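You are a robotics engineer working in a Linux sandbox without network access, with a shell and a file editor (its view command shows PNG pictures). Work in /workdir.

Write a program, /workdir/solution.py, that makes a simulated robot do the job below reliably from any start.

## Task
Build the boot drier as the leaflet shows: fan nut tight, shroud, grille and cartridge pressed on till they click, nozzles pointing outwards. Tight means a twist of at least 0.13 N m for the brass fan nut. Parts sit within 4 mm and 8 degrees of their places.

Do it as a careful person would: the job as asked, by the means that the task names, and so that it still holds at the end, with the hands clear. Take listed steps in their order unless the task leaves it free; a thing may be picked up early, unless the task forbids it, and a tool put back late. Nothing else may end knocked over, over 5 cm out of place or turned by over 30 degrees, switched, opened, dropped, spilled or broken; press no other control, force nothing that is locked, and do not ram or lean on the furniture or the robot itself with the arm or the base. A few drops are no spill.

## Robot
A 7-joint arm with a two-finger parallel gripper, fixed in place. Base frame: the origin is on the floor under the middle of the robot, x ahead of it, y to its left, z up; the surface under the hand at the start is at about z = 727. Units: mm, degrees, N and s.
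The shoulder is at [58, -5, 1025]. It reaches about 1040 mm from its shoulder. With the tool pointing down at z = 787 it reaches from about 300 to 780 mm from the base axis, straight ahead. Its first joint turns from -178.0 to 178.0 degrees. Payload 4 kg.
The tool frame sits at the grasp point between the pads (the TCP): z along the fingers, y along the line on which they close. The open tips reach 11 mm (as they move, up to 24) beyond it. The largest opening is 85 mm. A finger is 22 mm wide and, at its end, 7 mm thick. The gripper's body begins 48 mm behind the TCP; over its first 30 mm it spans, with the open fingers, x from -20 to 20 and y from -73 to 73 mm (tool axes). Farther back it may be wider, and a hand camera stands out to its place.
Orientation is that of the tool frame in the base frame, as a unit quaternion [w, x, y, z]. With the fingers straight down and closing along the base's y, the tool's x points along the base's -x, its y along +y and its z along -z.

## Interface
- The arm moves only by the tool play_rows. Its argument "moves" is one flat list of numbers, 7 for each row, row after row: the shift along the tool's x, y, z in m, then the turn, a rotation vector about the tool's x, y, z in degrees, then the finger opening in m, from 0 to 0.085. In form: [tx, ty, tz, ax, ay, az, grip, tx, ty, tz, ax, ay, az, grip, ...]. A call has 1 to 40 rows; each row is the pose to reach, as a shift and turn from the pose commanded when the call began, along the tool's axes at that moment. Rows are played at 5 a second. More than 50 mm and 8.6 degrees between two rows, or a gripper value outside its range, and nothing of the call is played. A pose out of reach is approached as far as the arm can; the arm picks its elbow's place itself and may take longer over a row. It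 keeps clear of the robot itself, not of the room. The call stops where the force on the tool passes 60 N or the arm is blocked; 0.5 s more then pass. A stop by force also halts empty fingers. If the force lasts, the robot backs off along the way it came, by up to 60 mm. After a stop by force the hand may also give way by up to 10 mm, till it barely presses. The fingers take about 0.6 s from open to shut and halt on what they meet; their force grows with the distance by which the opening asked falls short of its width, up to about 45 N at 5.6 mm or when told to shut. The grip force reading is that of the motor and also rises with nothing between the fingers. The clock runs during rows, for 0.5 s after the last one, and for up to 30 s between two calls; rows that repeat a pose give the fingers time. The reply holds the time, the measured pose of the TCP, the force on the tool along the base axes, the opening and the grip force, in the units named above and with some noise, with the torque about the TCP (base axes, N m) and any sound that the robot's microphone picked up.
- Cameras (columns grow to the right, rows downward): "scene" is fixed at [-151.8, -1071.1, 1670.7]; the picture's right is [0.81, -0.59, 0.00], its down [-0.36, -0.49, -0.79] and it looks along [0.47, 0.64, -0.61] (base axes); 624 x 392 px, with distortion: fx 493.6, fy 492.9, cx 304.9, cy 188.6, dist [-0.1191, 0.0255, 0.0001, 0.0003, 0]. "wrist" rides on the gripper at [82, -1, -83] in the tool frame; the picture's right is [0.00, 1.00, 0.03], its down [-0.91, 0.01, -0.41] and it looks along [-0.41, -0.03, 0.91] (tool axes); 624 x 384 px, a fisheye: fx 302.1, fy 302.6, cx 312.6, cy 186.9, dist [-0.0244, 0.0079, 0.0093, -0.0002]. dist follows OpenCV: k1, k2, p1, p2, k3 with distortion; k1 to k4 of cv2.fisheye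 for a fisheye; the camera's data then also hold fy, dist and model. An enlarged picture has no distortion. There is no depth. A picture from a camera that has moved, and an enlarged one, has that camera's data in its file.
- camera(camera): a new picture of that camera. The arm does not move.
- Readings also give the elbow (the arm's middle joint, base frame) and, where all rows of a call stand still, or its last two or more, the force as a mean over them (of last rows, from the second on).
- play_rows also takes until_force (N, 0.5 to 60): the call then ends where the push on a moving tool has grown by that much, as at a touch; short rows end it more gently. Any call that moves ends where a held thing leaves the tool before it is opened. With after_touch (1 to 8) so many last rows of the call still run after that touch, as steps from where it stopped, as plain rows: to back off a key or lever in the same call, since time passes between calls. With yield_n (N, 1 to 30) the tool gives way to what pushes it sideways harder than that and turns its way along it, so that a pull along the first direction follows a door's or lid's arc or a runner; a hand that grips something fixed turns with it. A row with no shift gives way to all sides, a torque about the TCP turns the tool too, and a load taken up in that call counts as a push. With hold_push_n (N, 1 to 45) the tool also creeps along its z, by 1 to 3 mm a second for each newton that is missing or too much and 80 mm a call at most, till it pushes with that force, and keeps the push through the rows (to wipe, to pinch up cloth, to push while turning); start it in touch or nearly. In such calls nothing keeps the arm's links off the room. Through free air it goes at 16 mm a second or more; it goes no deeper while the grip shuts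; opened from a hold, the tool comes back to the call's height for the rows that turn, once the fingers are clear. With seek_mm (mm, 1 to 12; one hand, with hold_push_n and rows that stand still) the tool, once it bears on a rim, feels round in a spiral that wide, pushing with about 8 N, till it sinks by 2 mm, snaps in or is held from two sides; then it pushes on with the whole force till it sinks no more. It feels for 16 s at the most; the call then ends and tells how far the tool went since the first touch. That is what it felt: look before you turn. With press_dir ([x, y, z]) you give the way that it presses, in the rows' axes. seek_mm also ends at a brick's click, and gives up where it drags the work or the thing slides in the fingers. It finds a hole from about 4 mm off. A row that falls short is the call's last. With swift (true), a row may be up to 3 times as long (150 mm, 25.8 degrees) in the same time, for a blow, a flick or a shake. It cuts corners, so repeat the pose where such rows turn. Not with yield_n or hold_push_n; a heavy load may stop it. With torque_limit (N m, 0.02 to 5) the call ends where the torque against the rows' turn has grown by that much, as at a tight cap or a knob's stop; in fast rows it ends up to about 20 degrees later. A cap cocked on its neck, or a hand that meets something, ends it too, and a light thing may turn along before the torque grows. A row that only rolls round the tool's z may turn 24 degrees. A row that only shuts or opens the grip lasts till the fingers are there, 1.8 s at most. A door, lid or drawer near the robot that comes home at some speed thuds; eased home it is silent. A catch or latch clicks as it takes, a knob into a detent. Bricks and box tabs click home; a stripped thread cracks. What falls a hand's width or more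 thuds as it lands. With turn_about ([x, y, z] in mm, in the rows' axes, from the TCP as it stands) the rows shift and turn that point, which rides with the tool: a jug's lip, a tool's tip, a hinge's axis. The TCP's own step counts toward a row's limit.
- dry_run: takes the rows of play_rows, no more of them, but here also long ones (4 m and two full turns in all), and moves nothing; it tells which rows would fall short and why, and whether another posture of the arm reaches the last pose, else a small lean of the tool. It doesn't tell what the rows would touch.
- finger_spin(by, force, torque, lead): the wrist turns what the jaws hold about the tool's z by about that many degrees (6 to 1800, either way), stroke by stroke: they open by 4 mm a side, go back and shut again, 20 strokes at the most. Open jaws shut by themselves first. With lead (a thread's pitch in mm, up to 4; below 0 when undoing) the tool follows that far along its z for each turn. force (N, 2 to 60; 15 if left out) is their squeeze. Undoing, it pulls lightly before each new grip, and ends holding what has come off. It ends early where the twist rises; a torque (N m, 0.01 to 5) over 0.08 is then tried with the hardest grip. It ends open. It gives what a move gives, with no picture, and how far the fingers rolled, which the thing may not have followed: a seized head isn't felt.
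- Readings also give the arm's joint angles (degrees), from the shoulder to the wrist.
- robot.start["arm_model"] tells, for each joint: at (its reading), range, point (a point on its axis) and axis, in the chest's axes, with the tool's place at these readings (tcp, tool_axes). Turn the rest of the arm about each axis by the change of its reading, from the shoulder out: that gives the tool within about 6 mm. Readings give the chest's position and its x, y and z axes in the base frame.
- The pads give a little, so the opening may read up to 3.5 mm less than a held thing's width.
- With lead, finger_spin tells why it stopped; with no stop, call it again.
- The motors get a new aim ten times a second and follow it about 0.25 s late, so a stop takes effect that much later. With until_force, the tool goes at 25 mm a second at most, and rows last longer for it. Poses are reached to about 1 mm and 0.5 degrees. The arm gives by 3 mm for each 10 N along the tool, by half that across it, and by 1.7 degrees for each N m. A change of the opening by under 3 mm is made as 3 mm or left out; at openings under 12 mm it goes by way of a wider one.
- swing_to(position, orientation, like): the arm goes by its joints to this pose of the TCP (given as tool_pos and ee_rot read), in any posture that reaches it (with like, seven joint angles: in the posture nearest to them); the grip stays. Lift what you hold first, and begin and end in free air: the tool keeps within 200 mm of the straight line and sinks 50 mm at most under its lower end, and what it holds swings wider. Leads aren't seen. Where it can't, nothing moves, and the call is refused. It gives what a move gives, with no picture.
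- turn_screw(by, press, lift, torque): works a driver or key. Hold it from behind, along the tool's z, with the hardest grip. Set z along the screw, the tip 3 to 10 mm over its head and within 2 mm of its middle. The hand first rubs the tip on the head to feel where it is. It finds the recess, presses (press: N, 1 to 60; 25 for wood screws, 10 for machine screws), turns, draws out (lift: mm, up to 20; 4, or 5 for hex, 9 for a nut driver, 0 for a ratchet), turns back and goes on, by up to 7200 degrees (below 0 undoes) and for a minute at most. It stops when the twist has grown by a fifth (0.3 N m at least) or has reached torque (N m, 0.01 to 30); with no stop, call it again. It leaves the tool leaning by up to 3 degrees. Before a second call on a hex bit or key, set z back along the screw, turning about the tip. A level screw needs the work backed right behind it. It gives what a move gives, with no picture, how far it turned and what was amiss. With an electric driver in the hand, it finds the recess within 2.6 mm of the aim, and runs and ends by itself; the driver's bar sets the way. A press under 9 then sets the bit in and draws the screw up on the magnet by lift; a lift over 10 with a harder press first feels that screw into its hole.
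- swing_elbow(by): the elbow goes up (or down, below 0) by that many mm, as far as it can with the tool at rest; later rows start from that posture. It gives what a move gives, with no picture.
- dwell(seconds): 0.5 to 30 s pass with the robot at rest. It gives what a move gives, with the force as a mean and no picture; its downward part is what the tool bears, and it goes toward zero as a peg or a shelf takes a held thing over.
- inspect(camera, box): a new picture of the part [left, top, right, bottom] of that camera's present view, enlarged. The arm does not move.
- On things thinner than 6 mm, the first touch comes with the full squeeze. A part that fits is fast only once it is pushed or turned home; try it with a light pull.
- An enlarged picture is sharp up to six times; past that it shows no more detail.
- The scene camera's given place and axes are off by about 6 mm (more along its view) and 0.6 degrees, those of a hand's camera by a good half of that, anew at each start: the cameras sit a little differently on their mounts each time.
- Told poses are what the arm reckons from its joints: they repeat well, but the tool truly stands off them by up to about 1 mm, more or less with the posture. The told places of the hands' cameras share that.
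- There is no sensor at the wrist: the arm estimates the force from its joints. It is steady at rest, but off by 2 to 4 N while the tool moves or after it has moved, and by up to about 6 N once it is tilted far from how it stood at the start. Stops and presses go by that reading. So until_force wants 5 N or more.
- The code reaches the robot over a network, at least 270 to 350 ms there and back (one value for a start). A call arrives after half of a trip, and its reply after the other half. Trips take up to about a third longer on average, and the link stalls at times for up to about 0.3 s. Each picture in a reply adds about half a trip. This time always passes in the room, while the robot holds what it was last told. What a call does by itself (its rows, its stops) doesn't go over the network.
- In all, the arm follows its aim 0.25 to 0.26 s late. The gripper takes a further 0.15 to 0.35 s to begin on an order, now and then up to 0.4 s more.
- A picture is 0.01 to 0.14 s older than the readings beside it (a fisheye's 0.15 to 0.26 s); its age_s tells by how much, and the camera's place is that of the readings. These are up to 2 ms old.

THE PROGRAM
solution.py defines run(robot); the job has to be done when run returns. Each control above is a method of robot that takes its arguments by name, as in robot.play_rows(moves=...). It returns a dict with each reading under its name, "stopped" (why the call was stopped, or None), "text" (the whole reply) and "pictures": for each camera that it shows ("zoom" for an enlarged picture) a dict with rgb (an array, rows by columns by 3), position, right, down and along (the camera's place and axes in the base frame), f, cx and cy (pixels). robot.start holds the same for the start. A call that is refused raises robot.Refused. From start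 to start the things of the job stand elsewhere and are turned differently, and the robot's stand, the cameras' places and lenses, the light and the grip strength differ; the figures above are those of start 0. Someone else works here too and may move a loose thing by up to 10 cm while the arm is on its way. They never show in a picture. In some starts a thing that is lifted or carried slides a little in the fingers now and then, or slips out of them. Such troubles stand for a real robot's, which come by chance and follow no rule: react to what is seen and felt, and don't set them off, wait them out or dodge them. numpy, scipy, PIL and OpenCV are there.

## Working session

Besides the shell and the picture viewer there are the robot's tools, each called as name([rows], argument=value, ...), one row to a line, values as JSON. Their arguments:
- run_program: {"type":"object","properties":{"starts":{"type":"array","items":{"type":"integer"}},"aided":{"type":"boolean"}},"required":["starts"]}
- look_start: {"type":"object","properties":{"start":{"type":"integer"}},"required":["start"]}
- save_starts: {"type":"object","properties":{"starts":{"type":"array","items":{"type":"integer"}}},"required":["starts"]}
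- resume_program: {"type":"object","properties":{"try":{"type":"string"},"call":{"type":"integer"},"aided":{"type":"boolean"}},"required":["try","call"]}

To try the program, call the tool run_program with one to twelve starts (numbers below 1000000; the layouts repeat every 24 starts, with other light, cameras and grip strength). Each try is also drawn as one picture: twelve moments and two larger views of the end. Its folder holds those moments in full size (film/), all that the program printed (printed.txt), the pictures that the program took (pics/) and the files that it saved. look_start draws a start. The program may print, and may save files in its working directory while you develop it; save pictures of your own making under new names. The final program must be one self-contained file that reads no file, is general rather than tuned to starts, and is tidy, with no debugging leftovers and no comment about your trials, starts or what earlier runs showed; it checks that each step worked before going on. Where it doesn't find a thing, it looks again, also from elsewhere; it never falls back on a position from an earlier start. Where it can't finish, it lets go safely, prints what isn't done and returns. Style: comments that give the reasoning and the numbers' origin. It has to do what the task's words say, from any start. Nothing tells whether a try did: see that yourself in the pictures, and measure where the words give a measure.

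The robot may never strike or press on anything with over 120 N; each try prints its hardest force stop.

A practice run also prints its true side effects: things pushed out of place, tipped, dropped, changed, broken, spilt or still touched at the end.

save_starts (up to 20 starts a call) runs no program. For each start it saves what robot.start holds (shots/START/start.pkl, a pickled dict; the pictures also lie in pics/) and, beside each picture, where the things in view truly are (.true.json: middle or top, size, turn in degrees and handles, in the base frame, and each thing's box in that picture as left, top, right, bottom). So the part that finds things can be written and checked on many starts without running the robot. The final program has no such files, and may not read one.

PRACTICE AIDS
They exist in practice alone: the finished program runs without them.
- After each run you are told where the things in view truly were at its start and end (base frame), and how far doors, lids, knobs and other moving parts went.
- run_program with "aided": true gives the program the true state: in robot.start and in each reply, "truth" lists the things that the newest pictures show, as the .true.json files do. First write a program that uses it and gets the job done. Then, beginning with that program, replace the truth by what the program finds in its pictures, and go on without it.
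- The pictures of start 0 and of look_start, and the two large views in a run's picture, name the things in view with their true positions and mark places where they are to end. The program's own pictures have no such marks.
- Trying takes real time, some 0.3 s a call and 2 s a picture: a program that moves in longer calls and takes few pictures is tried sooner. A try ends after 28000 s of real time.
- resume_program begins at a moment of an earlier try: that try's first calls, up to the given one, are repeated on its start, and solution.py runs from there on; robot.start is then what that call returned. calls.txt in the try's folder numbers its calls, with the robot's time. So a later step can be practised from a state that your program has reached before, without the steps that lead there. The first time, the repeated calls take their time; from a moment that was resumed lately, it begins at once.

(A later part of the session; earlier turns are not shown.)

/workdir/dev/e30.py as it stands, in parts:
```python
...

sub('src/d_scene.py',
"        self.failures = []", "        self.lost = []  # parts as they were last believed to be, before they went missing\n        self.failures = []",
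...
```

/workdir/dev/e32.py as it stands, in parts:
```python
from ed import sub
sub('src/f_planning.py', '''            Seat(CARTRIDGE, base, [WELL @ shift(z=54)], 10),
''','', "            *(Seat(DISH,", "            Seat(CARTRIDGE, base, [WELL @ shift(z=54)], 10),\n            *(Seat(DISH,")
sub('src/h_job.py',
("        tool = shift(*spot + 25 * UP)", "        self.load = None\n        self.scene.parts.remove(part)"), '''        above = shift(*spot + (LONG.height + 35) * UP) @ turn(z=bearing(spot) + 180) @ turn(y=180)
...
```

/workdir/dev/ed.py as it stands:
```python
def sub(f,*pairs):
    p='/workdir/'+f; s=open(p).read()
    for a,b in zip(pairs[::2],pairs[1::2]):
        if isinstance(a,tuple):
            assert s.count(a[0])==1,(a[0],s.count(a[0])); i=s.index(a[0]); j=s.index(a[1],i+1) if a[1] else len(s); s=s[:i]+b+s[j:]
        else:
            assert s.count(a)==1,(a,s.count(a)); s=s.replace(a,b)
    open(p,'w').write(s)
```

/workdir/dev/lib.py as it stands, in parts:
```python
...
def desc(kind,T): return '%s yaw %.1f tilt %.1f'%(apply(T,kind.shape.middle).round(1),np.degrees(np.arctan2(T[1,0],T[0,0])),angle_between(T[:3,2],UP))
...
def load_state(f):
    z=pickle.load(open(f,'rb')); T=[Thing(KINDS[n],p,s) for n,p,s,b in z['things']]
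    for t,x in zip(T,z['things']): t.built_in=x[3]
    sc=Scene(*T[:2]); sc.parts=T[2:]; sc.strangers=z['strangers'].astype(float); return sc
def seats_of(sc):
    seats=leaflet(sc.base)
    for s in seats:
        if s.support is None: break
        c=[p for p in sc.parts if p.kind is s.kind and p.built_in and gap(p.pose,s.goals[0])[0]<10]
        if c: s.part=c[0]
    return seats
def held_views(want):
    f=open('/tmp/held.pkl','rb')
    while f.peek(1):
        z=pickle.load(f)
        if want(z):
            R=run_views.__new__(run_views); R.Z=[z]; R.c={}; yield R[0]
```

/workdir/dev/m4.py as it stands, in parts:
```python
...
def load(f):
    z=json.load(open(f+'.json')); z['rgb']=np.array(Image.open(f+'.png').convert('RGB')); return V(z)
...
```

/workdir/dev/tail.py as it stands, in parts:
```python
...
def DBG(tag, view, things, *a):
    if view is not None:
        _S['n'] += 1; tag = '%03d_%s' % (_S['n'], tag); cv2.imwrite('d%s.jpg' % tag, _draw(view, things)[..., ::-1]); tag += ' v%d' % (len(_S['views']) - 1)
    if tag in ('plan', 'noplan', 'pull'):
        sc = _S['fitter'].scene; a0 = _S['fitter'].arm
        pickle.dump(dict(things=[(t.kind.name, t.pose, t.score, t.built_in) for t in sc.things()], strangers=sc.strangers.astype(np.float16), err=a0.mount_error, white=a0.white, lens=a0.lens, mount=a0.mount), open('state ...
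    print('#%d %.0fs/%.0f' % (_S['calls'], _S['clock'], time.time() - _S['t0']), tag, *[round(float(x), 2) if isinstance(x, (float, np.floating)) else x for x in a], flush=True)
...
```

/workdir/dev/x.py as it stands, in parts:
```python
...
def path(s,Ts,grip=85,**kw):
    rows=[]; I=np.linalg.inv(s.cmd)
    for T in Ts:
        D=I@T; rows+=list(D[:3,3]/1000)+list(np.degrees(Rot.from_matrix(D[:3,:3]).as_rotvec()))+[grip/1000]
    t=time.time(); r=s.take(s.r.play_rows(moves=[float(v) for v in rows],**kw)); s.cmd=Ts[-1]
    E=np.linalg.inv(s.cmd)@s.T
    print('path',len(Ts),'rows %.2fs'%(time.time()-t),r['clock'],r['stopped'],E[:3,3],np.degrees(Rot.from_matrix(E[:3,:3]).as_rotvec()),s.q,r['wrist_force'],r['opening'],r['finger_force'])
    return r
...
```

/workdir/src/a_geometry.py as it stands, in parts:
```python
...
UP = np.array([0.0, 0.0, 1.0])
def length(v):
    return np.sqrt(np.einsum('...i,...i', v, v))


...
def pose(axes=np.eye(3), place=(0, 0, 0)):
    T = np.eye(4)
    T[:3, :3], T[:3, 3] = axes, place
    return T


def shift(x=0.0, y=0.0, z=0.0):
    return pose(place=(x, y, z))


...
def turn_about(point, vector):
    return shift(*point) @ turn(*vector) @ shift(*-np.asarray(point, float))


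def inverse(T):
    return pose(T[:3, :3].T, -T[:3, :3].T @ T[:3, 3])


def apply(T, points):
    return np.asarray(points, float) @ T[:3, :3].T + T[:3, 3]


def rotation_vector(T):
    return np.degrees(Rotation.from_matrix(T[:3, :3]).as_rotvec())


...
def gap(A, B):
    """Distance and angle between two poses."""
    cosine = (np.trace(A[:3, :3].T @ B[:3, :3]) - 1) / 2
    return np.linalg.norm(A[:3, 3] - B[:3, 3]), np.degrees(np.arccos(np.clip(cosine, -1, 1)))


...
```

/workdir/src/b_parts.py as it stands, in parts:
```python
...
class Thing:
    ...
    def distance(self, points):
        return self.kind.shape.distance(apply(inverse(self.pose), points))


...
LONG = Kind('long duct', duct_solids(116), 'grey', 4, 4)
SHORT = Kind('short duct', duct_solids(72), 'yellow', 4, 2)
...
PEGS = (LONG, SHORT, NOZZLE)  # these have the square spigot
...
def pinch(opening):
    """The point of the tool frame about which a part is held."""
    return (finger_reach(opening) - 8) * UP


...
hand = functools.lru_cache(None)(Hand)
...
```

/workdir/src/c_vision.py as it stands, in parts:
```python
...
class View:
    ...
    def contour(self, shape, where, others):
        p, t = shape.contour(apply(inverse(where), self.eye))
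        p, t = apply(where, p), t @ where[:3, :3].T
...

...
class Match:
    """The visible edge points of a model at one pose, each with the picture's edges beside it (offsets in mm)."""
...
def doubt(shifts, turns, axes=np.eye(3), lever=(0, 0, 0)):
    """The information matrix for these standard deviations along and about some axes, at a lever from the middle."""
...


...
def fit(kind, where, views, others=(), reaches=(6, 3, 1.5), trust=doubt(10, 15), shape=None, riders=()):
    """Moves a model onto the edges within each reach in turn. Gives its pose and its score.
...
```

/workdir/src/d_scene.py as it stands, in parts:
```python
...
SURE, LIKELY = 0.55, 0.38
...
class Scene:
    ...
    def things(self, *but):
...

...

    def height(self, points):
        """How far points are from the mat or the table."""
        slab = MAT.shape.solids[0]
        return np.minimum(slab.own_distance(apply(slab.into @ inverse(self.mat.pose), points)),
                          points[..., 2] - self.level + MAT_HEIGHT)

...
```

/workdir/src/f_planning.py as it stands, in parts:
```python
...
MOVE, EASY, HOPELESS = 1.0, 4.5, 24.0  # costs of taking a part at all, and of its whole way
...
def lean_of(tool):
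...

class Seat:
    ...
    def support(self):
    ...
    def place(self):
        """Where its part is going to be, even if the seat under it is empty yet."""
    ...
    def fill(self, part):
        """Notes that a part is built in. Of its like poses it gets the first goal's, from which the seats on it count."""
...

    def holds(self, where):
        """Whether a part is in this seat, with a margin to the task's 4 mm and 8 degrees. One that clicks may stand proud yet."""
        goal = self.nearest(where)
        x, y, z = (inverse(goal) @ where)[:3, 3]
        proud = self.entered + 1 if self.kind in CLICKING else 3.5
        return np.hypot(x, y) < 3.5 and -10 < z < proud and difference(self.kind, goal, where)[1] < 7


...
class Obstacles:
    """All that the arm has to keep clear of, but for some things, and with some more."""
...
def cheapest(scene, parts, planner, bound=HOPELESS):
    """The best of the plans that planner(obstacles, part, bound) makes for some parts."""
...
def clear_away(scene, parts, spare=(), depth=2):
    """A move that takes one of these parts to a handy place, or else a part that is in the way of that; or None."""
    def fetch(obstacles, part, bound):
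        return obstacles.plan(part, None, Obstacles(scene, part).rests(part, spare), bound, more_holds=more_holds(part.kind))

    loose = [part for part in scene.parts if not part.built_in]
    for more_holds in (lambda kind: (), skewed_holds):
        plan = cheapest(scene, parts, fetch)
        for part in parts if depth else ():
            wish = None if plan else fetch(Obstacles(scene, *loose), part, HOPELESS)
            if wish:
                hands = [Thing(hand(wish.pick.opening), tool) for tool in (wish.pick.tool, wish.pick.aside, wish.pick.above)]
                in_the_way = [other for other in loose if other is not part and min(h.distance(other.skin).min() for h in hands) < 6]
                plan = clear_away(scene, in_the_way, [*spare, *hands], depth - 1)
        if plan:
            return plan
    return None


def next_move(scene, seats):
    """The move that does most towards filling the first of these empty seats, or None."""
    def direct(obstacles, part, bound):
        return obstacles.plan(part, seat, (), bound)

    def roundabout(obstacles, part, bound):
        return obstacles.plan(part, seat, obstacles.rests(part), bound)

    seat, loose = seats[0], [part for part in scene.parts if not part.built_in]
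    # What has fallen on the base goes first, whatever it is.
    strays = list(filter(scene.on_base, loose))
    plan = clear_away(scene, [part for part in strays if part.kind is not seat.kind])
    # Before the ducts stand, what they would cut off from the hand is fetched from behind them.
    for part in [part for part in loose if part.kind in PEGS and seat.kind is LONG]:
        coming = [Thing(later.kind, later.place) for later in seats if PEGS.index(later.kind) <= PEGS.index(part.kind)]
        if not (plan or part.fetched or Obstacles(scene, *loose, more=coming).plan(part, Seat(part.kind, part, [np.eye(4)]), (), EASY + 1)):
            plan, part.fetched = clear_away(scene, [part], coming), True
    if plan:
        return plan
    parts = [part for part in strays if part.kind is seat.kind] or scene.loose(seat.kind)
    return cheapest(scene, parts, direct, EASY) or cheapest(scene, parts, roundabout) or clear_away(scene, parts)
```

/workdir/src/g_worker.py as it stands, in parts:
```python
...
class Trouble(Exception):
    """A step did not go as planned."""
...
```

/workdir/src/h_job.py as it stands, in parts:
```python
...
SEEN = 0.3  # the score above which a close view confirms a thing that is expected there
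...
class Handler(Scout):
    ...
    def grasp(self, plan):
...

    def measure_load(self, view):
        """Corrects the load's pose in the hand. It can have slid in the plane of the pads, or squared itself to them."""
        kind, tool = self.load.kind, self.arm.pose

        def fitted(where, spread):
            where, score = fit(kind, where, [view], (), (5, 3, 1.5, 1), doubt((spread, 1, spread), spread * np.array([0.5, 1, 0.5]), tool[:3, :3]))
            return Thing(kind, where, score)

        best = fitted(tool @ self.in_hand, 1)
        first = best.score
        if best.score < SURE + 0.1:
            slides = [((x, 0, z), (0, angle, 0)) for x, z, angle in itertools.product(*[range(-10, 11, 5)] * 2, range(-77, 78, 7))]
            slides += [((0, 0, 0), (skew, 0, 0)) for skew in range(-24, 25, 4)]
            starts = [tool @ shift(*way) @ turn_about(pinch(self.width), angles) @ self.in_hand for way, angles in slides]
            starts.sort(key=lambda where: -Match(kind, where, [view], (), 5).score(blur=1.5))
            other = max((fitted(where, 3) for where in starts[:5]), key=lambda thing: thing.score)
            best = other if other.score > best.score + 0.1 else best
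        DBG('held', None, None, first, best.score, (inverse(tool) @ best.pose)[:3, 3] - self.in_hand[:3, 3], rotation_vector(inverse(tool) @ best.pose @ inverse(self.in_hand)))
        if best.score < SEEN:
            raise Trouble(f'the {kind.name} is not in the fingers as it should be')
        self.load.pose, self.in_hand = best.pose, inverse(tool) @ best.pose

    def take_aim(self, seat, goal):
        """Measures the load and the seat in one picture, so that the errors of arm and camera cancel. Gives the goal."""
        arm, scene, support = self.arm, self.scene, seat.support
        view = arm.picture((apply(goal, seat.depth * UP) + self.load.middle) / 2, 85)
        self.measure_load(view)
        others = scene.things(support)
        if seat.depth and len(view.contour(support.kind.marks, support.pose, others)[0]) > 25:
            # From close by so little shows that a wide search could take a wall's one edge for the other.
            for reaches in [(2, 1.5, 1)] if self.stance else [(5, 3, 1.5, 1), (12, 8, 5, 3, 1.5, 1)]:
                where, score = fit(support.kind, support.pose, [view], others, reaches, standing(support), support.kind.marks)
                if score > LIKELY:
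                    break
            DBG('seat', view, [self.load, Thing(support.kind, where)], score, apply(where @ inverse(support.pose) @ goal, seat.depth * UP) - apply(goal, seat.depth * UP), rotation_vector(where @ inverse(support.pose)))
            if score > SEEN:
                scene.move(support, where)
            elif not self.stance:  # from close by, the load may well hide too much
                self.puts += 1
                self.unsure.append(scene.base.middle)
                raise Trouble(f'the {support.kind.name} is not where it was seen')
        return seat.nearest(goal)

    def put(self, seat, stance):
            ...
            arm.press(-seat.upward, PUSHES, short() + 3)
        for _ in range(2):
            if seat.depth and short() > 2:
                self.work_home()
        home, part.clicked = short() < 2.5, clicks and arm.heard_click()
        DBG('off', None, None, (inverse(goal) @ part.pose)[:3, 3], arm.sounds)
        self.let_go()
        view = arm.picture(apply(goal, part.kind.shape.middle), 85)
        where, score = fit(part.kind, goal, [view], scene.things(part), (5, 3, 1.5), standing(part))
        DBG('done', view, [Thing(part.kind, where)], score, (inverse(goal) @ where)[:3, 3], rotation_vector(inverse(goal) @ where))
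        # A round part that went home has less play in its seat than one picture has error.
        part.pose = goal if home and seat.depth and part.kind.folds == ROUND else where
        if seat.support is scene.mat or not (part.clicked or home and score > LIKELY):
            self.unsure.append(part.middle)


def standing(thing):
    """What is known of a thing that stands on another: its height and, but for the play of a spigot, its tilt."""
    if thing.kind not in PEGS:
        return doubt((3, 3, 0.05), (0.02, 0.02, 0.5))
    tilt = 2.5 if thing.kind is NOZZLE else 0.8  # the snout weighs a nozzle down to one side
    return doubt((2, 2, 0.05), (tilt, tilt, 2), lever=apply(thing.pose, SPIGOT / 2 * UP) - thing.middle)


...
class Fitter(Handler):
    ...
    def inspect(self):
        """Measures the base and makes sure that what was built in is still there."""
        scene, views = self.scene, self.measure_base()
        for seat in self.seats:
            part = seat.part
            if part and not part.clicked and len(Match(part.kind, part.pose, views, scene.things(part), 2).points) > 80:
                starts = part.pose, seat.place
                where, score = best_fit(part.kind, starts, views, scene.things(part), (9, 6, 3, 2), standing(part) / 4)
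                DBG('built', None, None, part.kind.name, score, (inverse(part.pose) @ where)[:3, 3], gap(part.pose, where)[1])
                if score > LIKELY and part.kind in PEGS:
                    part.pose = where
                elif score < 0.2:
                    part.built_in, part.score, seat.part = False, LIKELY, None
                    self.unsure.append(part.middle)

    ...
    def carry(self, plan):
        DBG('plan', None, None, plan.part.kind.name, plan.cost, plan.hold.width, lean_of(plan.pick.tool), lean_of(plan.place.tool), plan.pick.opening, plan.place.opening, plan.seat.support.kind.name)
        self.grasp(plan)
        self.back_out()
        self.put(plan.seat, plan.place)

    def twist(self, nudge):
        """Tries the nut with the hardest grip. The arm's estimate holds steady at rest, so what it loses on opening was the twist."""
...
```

```bash
cd /workdir && cat > /tmp/e.py <<'EOF'
import sys; sys.path.insert(0,'dev')
from ed import sub
sub('src/h_job.py',
('''    def measure_load(self, view):''', '''    def take_aim('''),
'''    def measure_load(self, view):
        where, score = in_fingers(self.load.kind, self.in_hand, self.width, view)
        DBG('held', None, None, score, (where - self.in_hand)[:3, 3], rotation_vector(where @ inverse(self.in_hand)))
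        if score < SEEN:
            raise Trouble(f'the {self.load.kind.name} is not in the fingers as it should be')
        self.load.pose, self.in_hand = self.arm.pose @ where, where

''',
'''def standing(thing):''',
'''def in_fingers(kind, held, width, view):
    """Corrects a part's pose in the tool frame, and scores it. It can have slid between the pads, or squared itself to them."""
    def fitted(start, spread):
        trust = doubt((spread, 1, spread), spread * np.array([0.5, 1, 0.5]), tool[:3, :3])
        where, score = fit(kind, tool @ start, [view], (), (5, 3, 1.5, 1), trust, kind.marks)
        evidence, where = Match(kind, where, [view], (), 1.5, kind.marks).evidence(), inverse(tool) @ where
        # By chance, another pose gains up to 10 points on the true one; and a wide swing is the less likely.
        return evidence - 10 * (spread > 1) - gap(where, held)[1] / 5, where, score

    tool = view.gripper.pose
    found = [fitted(held, 1)]
    if found[0][2] < SURE + 0.1:
        slides = [((x, 0, z), (0, angle, 0)) for x in range(-20, 21, 5) for z in range(-15, 31, 5) for angle in range(-77, 78, 7)
                  if np.hypot(x, z) + abs(angle) / 4 < 33]
        slides += [((0, 0, 0), (skew, 0, 0)) for skew in range(-24, 25, 4)]
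        starts = [shift(*way) @ turn_about(pinch(width), angles) @ held for way, angles in slides]
        starts.sort(key=lambda start: -Match(kind, tool @ start, [view], (), 5, kind.marks).evidence(blur=1.5))
        found += [fitted(start, 3) for start in (held, *starts[:6])]
    return max(found, key=lambda one: one[0])[1:]


def standing(thing):''',
'''(5, 3, 1.5), standing(part))''','''(5, 3, 1.5), standing(part), part.kind.marks)''')
EOF
python /tmp/e.py; cd dev; cat > tt.py <<'EOF'
from lib import *
import re
part=int(sys.argv[1]); last={}
for v in held_views(lambda z:z['tag']=='seat' and z['load'] and z['plan'][0] in('short duct','nozzle') and int(z['run'][-2:])%2==part):
    z=v.z; load=v.things[z['load'][0]]; ih,s=in_fingers(load.kind,z['load'][1],z['plan'][1],v); load.pose=z['tool']@ih
    c=[t for t in v.things if t.built_in and t.kind in (LONG,SHORT) and length((t.pose-z['tool']@z['load'][1])[:2,3])<25]
    if not c: continue
    sup=max(c,key=lambda t:t.pose[2,3]); others=[t for t in v.things if t is not sup]
    p=v.contour(sup.kind.marks,sup.pose,others)[0]; top=np.sum(apply(inverse(sup.pose),p)[:,2]>sup.kind.height-1)
    w,sc=fit(sup.kind,sup.pose,[v],others,(5,3,1.5,1) if z['k']==1 else (2,1.5,1),standing(sup))
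    print(z['run'][-3:],z['call'],z['plan'][0][:3],z['k'],'held %.2f n %d top %d score %.2f was %.2f'%(s,len(p),top,sc,z['score']),(apply(w,sup.kind.height*UP)-apply(sup.pose,sup.kind.height*UP))[:2].round(1))
EOF
export OMP_NUM_THREADS=1; python tt.py 0 > /tmp/a0 & python tt.py 1 > /tmp/a1; wait; cat /tmp/a0 /tmp/a1 | wc -l; cat /tmp/a0 /tmp/a1 | sort -k10,10n | head -50; echo;  cat /tmp/a0 /tmp/a1 | sort -k10,10n | tail -n +51 | awk '$12<0.5'
```

```text
262
133 675 sho 1 held 0.77 n 0 top 0 score 0.00 was 0.35 [0. 0.]
133 766 sho 1 held 0.74 n 0 top 0 score 0.00 was 0.24 [0. 0.]
133 825 sho 1 held 0.64 n 0 top 0 score 0.00 was 0.17 [0. 0.]
133 888 sho 1 held 0.68 n 0 top 0 score 0.00 was 0.30 [0. 0.]
133 892 sho 2 held 0.76 n 10 top 10 score 0.48 was 0.16 [ 1.  -0.4]
130 767 sho 2 held 0.75 n 26 top 15 score 0.58 was 0.42 [-1.2  1.4]
103 713 noz 2 held 0.79 n 27 top 21 score 0.49 was 0.49 [-0.3  0.4]
110 853 noz 1 held 0.72 n 33 top 22 score 0.62 was 0.59 [ 1.2 -0. ]
130 763 sho 1 held 0.69 n 32 top 22 score 0.54 was 0.35 [ 0.1 -0.2]
100 624 sho 2 held 0.63 n 50 top 23 score 0.71 was 0.52 [-1.  -0.1]
104 818 sho 2 held 0.69 n 47 top 23 score 0.59 was 0.46 [-0.8  0.6]
124 786 sho 2 held 0.70 n 60 top 23 score 0.68 was 0.57 [-1.1 -0.3]
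130 791 sho 2 held 0.75 n 52 top 23 score 0.54 was 0.49 [ 0.1 -0.3]
103 709 noz 1 held 0.74 n 40 top 24 score 0.58 was 0.54 [-0.   0.5]
124 836 noz 2 held 0.75 n 68 top 24 score 0.68 was 0.68 [-0.5  0.4]
133 678 sho 2 held 0.78 n 41 top 24 score 0.46 was 0.13 [ 0.3 -0.4]
102 874 noz 1 held 0.63 n 43 top 25 score 0.53 was 0.55 [-0.4 -0.8]
104 1329 noz 2 held 0.61 n 74 top 25 score 0.63 was 0.62 [-0.2  0.1]
111 1080 sho 2 held 0.69 n 82 top 25 score 0.78 was 0.72 [-0.3  0.2]
121 722 sho 1 held 0.68 n 45 top 25 score 0.55 was 0.37 [-1.   0.1]
121 726 sho 2 held 0.70 n 69 top 25 score 0.75 was 0.63 [-0.8 -0.2]
127 798 sho 2 held 0.62 n 81 top 25 score 0.79 was 0.77 [-0. -0.]
103 664 sho 2 held 0.71 n 75 top 26 score 0.71 was 0.65 [-0.   0.3]
104 1565 noz 2 held 0.64 n 76 top 26 score 0.67 was 0.68 [-0.3 -0.2]
121 749 sho 2 held 0.59 n 86 top 26 score 0.79 was 0.77 [-1.1 -0.3]
121 782 noz 2 held 0.71 n 88 top 26 score 0.75 was 0.74 [-0.3 -0. ]
127 775 sho 2 held 0.64 n 86 top 26 score 0.76 was 0.76 [ 0.1 -0.3]
137 662 sho 2 held 0.67 n 86 top 26 score 0.78 was 0.77 [-1.1  0.1]
124 862 noz 2 held 0.72 n 96 top 27 score 0.79 was 0.76 [-0.8  0.1]
137 712 noz 2 held 0.74 n 77 top 27 score 0.55 was 0.52 [-0.2 -0.1]
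139 728 sho 2 held 0.66 n 89 top 27 score 0.76 was 0.75 [-1.  -0.2]
101 714 sho 1 held 0.55 n 50 top 28 score 0.45 was 0.30 [-0.7 -0.2]
104 1170 noz 1 held 0.62 n 53 top 28 score 0.54 was 0.56 [ 0.3 -0.3]
124 1015 noz 2 held 0.72 n 94 top 28 score 0.72 was 0.70 [-0.5 -0.2]
124 810 sho 2 held 0.67 n 88 top 28 score 0.76 was 0.75 [-0.3  0.3]
137 741 noz 2 held 0.70 n 89 top 28 score 0.56 was 0.56 [-0.2  0.1]
100 620 sho 1 held 0.63 n 49 top 29 score 0.57 was 0.38 [ 0.6 -0.1]
119 665 sho 2 held 0.72 n 98 top 29 score 0.79 was 0.78 [-1.1  0. ]
127 901 noz 2 held 0.69 n 77 top 29 score 0.61 was 0.62 [ 0.  -0.3]
131 964 noz 2 held 0.68 n 74 top 29 score 0.61 was 0.59 [ 0.  -0.2]
102 793 sho 2 held 0.72 n 83 top 30 score 0.70 was 0.62 [-0.2 -0.2]
102 850 noz 2 held 0.72 n 96 top 30 score 0.77 was 0.74 [ 0.2 -0.4]
104 814 sho 1 held 0.68 n 53 top 30 score 0.57 was 0.36 [-0.6  0.9]
108 630 sho 2 held 0.71 n 101 top 30 score 0.79 was 0.74 [-0.2  0.2]
110 752 sho 2 held 0.65 n 98 top 30 score 0.79 was 0.75 [0.1 0.1]
114 724 sho 2 held 0.54 n 93 top 30 score 0.76 was 0.77 [-0.2  0.2]
116 616 sho 2 held 0.58 n 98 top 30 score 0.78 was 0.64 [-0.2 -0.3]
124 782 sho 1 held 0.66 n 54 top 30 score 0.59 was 0.37 [-0.3 -0.3]
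129 683 sho 2 held 0.63 n 96 top 30 score 0.78 was 0.73 [0.2 0. ]
129 978 noz 2 held 0.74 n 75 top 30 score 0.58 was 0.65 [-0.6 -0.1]

100 695 noz 1 held 0.76 n 61 top 32 score 0.30 was 0.28 [-1.2  3. ]
116 798 noz 2 held 0.64 n 90 top 33 score 0.40 was 0.41 [-0.2 -0.3]
116 810 noz 4 held 0.59 n 96 top 33 score 0.35 was 0.27 [-1.5  0.6]
111 1010 sho 1 held 0.73 n 140 top 46 score 0.49 was 0.42 [0.1 0.8]
116 806 noz 3 held 0.67 n 110 top 46 score 0.49 was 0.34 [ 0.5 -0.8]
116 794 noz 1 held 0.66 n 119 top 47 score 0.43 was 0.38 [0.4 0.2]
104 1355 noz 1 held 0.71 n 157 top 54 score 0.47 was 0.43 [-0.1  0.3]
```

```bash
cd /workdir && cat > /tmp/e.py <<'EOF'
import sys; sys.path.insert(0,'dev')
from ed import sub
sub('src/h_job.py',
'''not (part.clicked or home and score > LIKELY):''','''not (part.clicked or home and score > LIKELY and seat.holds(part.pose)):''',
'''        self.grasp(plan)
''','''        self.grasp(plan)
        for seat in self.seats:
            if seat.part is plan.part:
                seat.empty()
''',
'''                    part.built_in, part.score, seat.part = False, LIKELY, None
''','''                    part.score = LIKELY
                    seat.empty()
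''')
sub('src/f_planning.py',
'''    def holds(self, where):''','''    def empty(self):
        self.part.built_in, self.part = False, None

    def holds(self, where):''',
('''    loose = [part for part in scene.parts if not part.built_in]
    for more_holds''', '''def next_move('''),
'''    # As a last resort, ducts and nozzles are taken out again.
    loose, pegs = [part for part in scene.parts if not part.built_in], [part for part in scene.parts if part.kind in PEGS]
    for movable, more_holds in itertools.product((loose, loose + pegs), (lambda kind: (), skewed_holds)):
        plan = cheapest(scene, parts, fetch) if movable is loose else None
        for part in parts if depth else ():
            wish = None if plan else fetch(Obstacles(scene, *movable), part, HOPELESS)
            if wish:
                hands = [Thing(hand(wish.pick.opening), tool) for tool in (wish.pick.tool, wish.pick.aside, wish.pick.above)]
                in_the_way = {scene.topmost(other) for other in movable if min(h.distance(other.skin).min() for h in hands) < 6}
                plan = clear_away(scene, in_the_way - {part}, [*spare, *hands], depth - 1)
        if plan:
            return plan
    return None


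''')
sub('src/d_scene.py','''    def height(self, points):''','''    def topmost(self, part):
        """The last of the parts that are built in one on another from this one up."""
        stack = [other for other in self.parts if part.built_in and other.built_in and length((other.pose - part.pose)[:2, 3]) < 20]
        return max(stack, key=lambda other: other.pose[2, 3], default=part)

    def height(self, points):''')
EOF
python /tmp/e.py; cd dev; cat > tt.py <<'EOF'
from lib import *
sc=load_state('/workdir/runs/027_start133/state928.pkl'); seats=seats_of(sc)
for p in sc.loose(SHORT): print(desc(SHORT,p.pose), apply(inverse(sc.base.pose),p.middle), (inverse(sc.base.pose)@p.pose)[:3,:3])
for i in range(12):
    e=[s for s in seats if not s.part]
    if not e: break
    t=time.time(); p=next_move(sc,e)
    if not p: print('none'); break
    print('%.0fs'%(time.time()-t),p.part.kind.name,p.part.built_in,p.part.middle,'%.1f'%p.cost,p.hold.width,lean_of(p.pick.tool).round(),p.seat.support.kind.name)
    for s in seats:
        if s.part is p.part: s.empty()
    p.part.pose=p.place.part
    if p.seat is e[0]: e[0].fill(p.part)
EOF
OMP_NUM_THREADS=1 python tt.py
```

```text
[ 514.  -240.6  760.4] yaw 87.5 tilt 89.8 [ 177.51 -187.     15.77] [[-0.01  0.99  0.1 ]
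 [-0.01 -0.1   0.99]
 [ 1.    0.01  0.01]]
[776.9 -58.7 818.7] yaw -18.3 tilt 90.4 [-81.01   0.66  75.59] [[-0.01  0.02  1.  ]
 [ 0.73 -0.68  0.02]
 [ 0.68  0.73 -0.01]]
12s long duct True [742.07 -22.41 855.22] 2.0 32 8.0 mat
1s short duct False [776.95 -58.66 818.71] 4.3 72.0 35.0 mat
4s long duct False [ 510.95 -384.74  801.94] 1.6 32 7.0 base
0s short duct False [ 514.04 -240.59  760.39] 3.8 32 22.0 long duct
0s short duct False [571.46 -15.6  759.55] 4.2 32 15.0 long duct
4s nozzle False [ 661.81 -405.71  793.64] 7.2 34 4.0 mat
1s nozzle False [ 572.44 -445.33  761.1 ] 4.5 32 23.0 short duct
1s nozzle False [629.6  178.5  792.58] 7.6 34 0.0 mat
1s nozzle False [ 564.06 -383.38  793.18] 6.0 32 60.0 long duct
2s nozzle False [ 414.92 -448.79  755.66] 5.6 32 14.0 short duct
1s nozzle False [ 822.31 -408.3   756.16] 8.4 32 24.0 mat
1s nozzle False [542.24 -46.36 760.57] 6.3 32 30.0 mat
```

```bash
cd /workdir && ./mk.sh && wc -l src/*.py solution.py && cat mk.sh && cat dev/tail.py && cat dev/sum.py
```

```text
2330 solution.py
   238 src/a_geometry.py
   145 src/b_parts.py
   388 src/c_vision.py
   292 src/d_scene.py
   207 src/e_arm.py
   439 src/f_planning.py
   170 src/g_worker.py
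   394 src/h_job.py
  2330 solution.py
  4603 total
#!/bin/sh
# dev build: src + hooks + optional extra line(s)
cd /workdir; cat src/*.py dev/tail.py > solution.py; for x in "$@"; do echo "$x" >> solution.py; done; python -c "
import runpy; runpy.run_path('solution.py')" && wc -l solution.py


# ======== development hooks (not in the final program) ========
import sys, pickle, time, contextlib, traceback
np.set_printoptions(precision=2, suppress=True, linewidth=200)
_S = dict(n=0, calls=0, t0=time.time(), clock=0, views=[], fitter=None)
def _draw(v, things):
    im = v.rgb.copy()
    for t in things:
        p, _ = v.contour(t.kind.shape, t.pose, [o for o in things if o is not t])
        for u in v.project(p): cv2.circle(im, tuple(np.round(u * 8).astype(int).tolist()), 7, (255, 0, 0) if t.kind.colour != 'orange' else (0, 0, 255), -1, cv2.LINE_AA, 3)
    return im
def DBG(tag, view, things, *a):
    if view is not None:
        _S['n'] += 1; tag = '%03d_%s' % (_S['n'], tag); cv2.imwrite('d%s.jpg' % tag, _draw(view, things)[..., ::-1]); tag += ' v%d' % (len(_S['views']) - 1)
    if tag in ('plan', 'noplan', 'pull'):
        sc = _S['fitter'].scene; a0 = _S['fitter'].arm
        pickle.dump(dict(things=[(t.kind.name, t.pose, t.score, t.built_in) for t in sc.things()], strangers=sc.strangers.astype(np.float16), err=a0.mount_error, white=a0.white, lens=a0.lens, mount=a0.mount), open('state%d.pkl' % _S['calls'], 'wb'))
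    print('#%d %.0fs/%.0f' % (_S['calls'], _S['clock'], time.time() - _S['t0']), tag, *[round(float(x), 2) if isinstance(x, (float, np.floating)) else x for x in a], flush=True)
class _Spy:
    def __init__(s, r): s.r = r; s.start = r.start; s.Refused = r.Refused; s.f = open('moves.txt', 'w')
    def __getattr__(s, name):
        def call(**k):
            try: r = getattr(s.r, name)(**k)
            except s.Refused as e: print('REFUSED', name, e, np.round(k.get('like', 0)), _S['fitter'].arm.joints, flush=True); raise
            _S['calls'] += 1; _S['clock'] = r.get('clock', _S['clock']); m = k.pop('moves', None)
            if name not in ('inspect', 'camera'):
                std = ('clock', 'tool_pos', 'ee_rot', 'wrist_force', 'ft_torque', 'opening', 'finger_force', 'joint angles', 'elbow', 'chest position', 'chest axes', 'text', 'pictures', 'truth', 'mean force')
                print(_S['calls'], _S['clock'], name, k if name != 'swing_to' else '', '%d %s' % (len(m) // 7, np.array(m[-7:]) * [1e3, 1e3, 1e3, 1, 1, 1, 1e3]) if m else '', '->', r['tool_pos'], 'F', r['wrist_force'], 'T', r['ft_torque'], r['opening'], 'q', np.round(r['joint angles']), {a: str(b).replace('the force on the tool changed by as much as was asked; the commanded pose now lies on the row\'s line, as far along as the tool got', 'FORCE') for a, b in r.items() if a not in std and b and not a.startswith(('joints allow', 'stopped in'))}, file=s.f, flush=True)
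            return r
        return call
_p0 = Arm.picture
def _p1(self, *a):
    v = _p0(self, *a); f = _S['fitter']
    _S['views'].append(0)
    with open('views.pkl', 'ab') as out: pickle.dump(dict(jpg=cv2.imencode('.png', v.rgb)[1], told=v.told, frame=v.frame, f=v.f, centre=v.centre, white=v.white, tool=self.pose, opening=self.opening, call=_S['calls'],
                            things=[(t.kind.name, t.pose, t.score, t.built_in) for t in f.scene.things()] if f.scene else [], load=f.load and (f.scene.things().index(f.load), f.in_hand)), out)
    return v
Arm.picture = _p1
_i0 = Scout.__init__
def _i1(self, robot): _i0(self, robot); _S['fitter'] = self
Scout.__init__ = _i1
_u0 = Scene.update
def _u1(self, views, *a):
    _u0(self, views, *a); DBG('update', None, None, len(views), 'base %.2f mat %.2f' % (self.base.score, self.mat.score), ' '.join('%s %.2f' % (p.kind.name.replace('fan ', '')[:3], p.score) for p in self.parts if not p.built_in and p.score < .65), 'MISSING', [k.name for k in PARTS if self.missing(k)])
Scene.update = _u1
_n0 = next_move
def next_move(scene, seats):
    plan = _n0(scene, seats)
    if not plan: DBG('noplan', None, None, seats[0].kind.name)
    return plan
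_run = run
def run(robot):
    with contextlib.redirect_stdout(open('out.txt', 'w')):
        try: _run(_Spy(robot))
        except Exception: print('CRASH', traceback.format_exc())
        finally: DBG('end', None, None, __import__('resource').getrusage(0).ru_maxrss // 1024, 'MB')
import sys,glob,re
for d in sorted(glob.glob('/workdir/runs/%s*'%sys.argv[1])):
    L=open(d+'/out.txt').read().splitlines(); out=[]; call='0'; kind=''; n=ref=0
    for l in L:
        m=re.match(r'#(\d+) (\S+) (\S+) ?(.*)',l)
        if m:
            call,t,tag,rest=m.groups()
            if tag=='plan': kind=rest.replace('fan ','')[:3]; n+=1
            if tag in('pull','pressed','noplan'): out.append('#%s %s %s'%(call,tag,rest[:40]))
            if tag=='tight': out.append('tight '+rest)
        elif l.startswith('REFUSED'): ref+=1
        elif l.strip(): out.append('#%s %s: %s'%(call,kind,l.replace('Trouble: ','').replace('the force on the tool changed by as much as was asked','FORCE').split('; the commanded')[0][:150]))
    print(d.split('/')[-1],t,'moves',n,'ref',ref,'|',' | '.join(out)[:int(sys.argv[2]) if len(sys.argv)>2 else 900]); 
```

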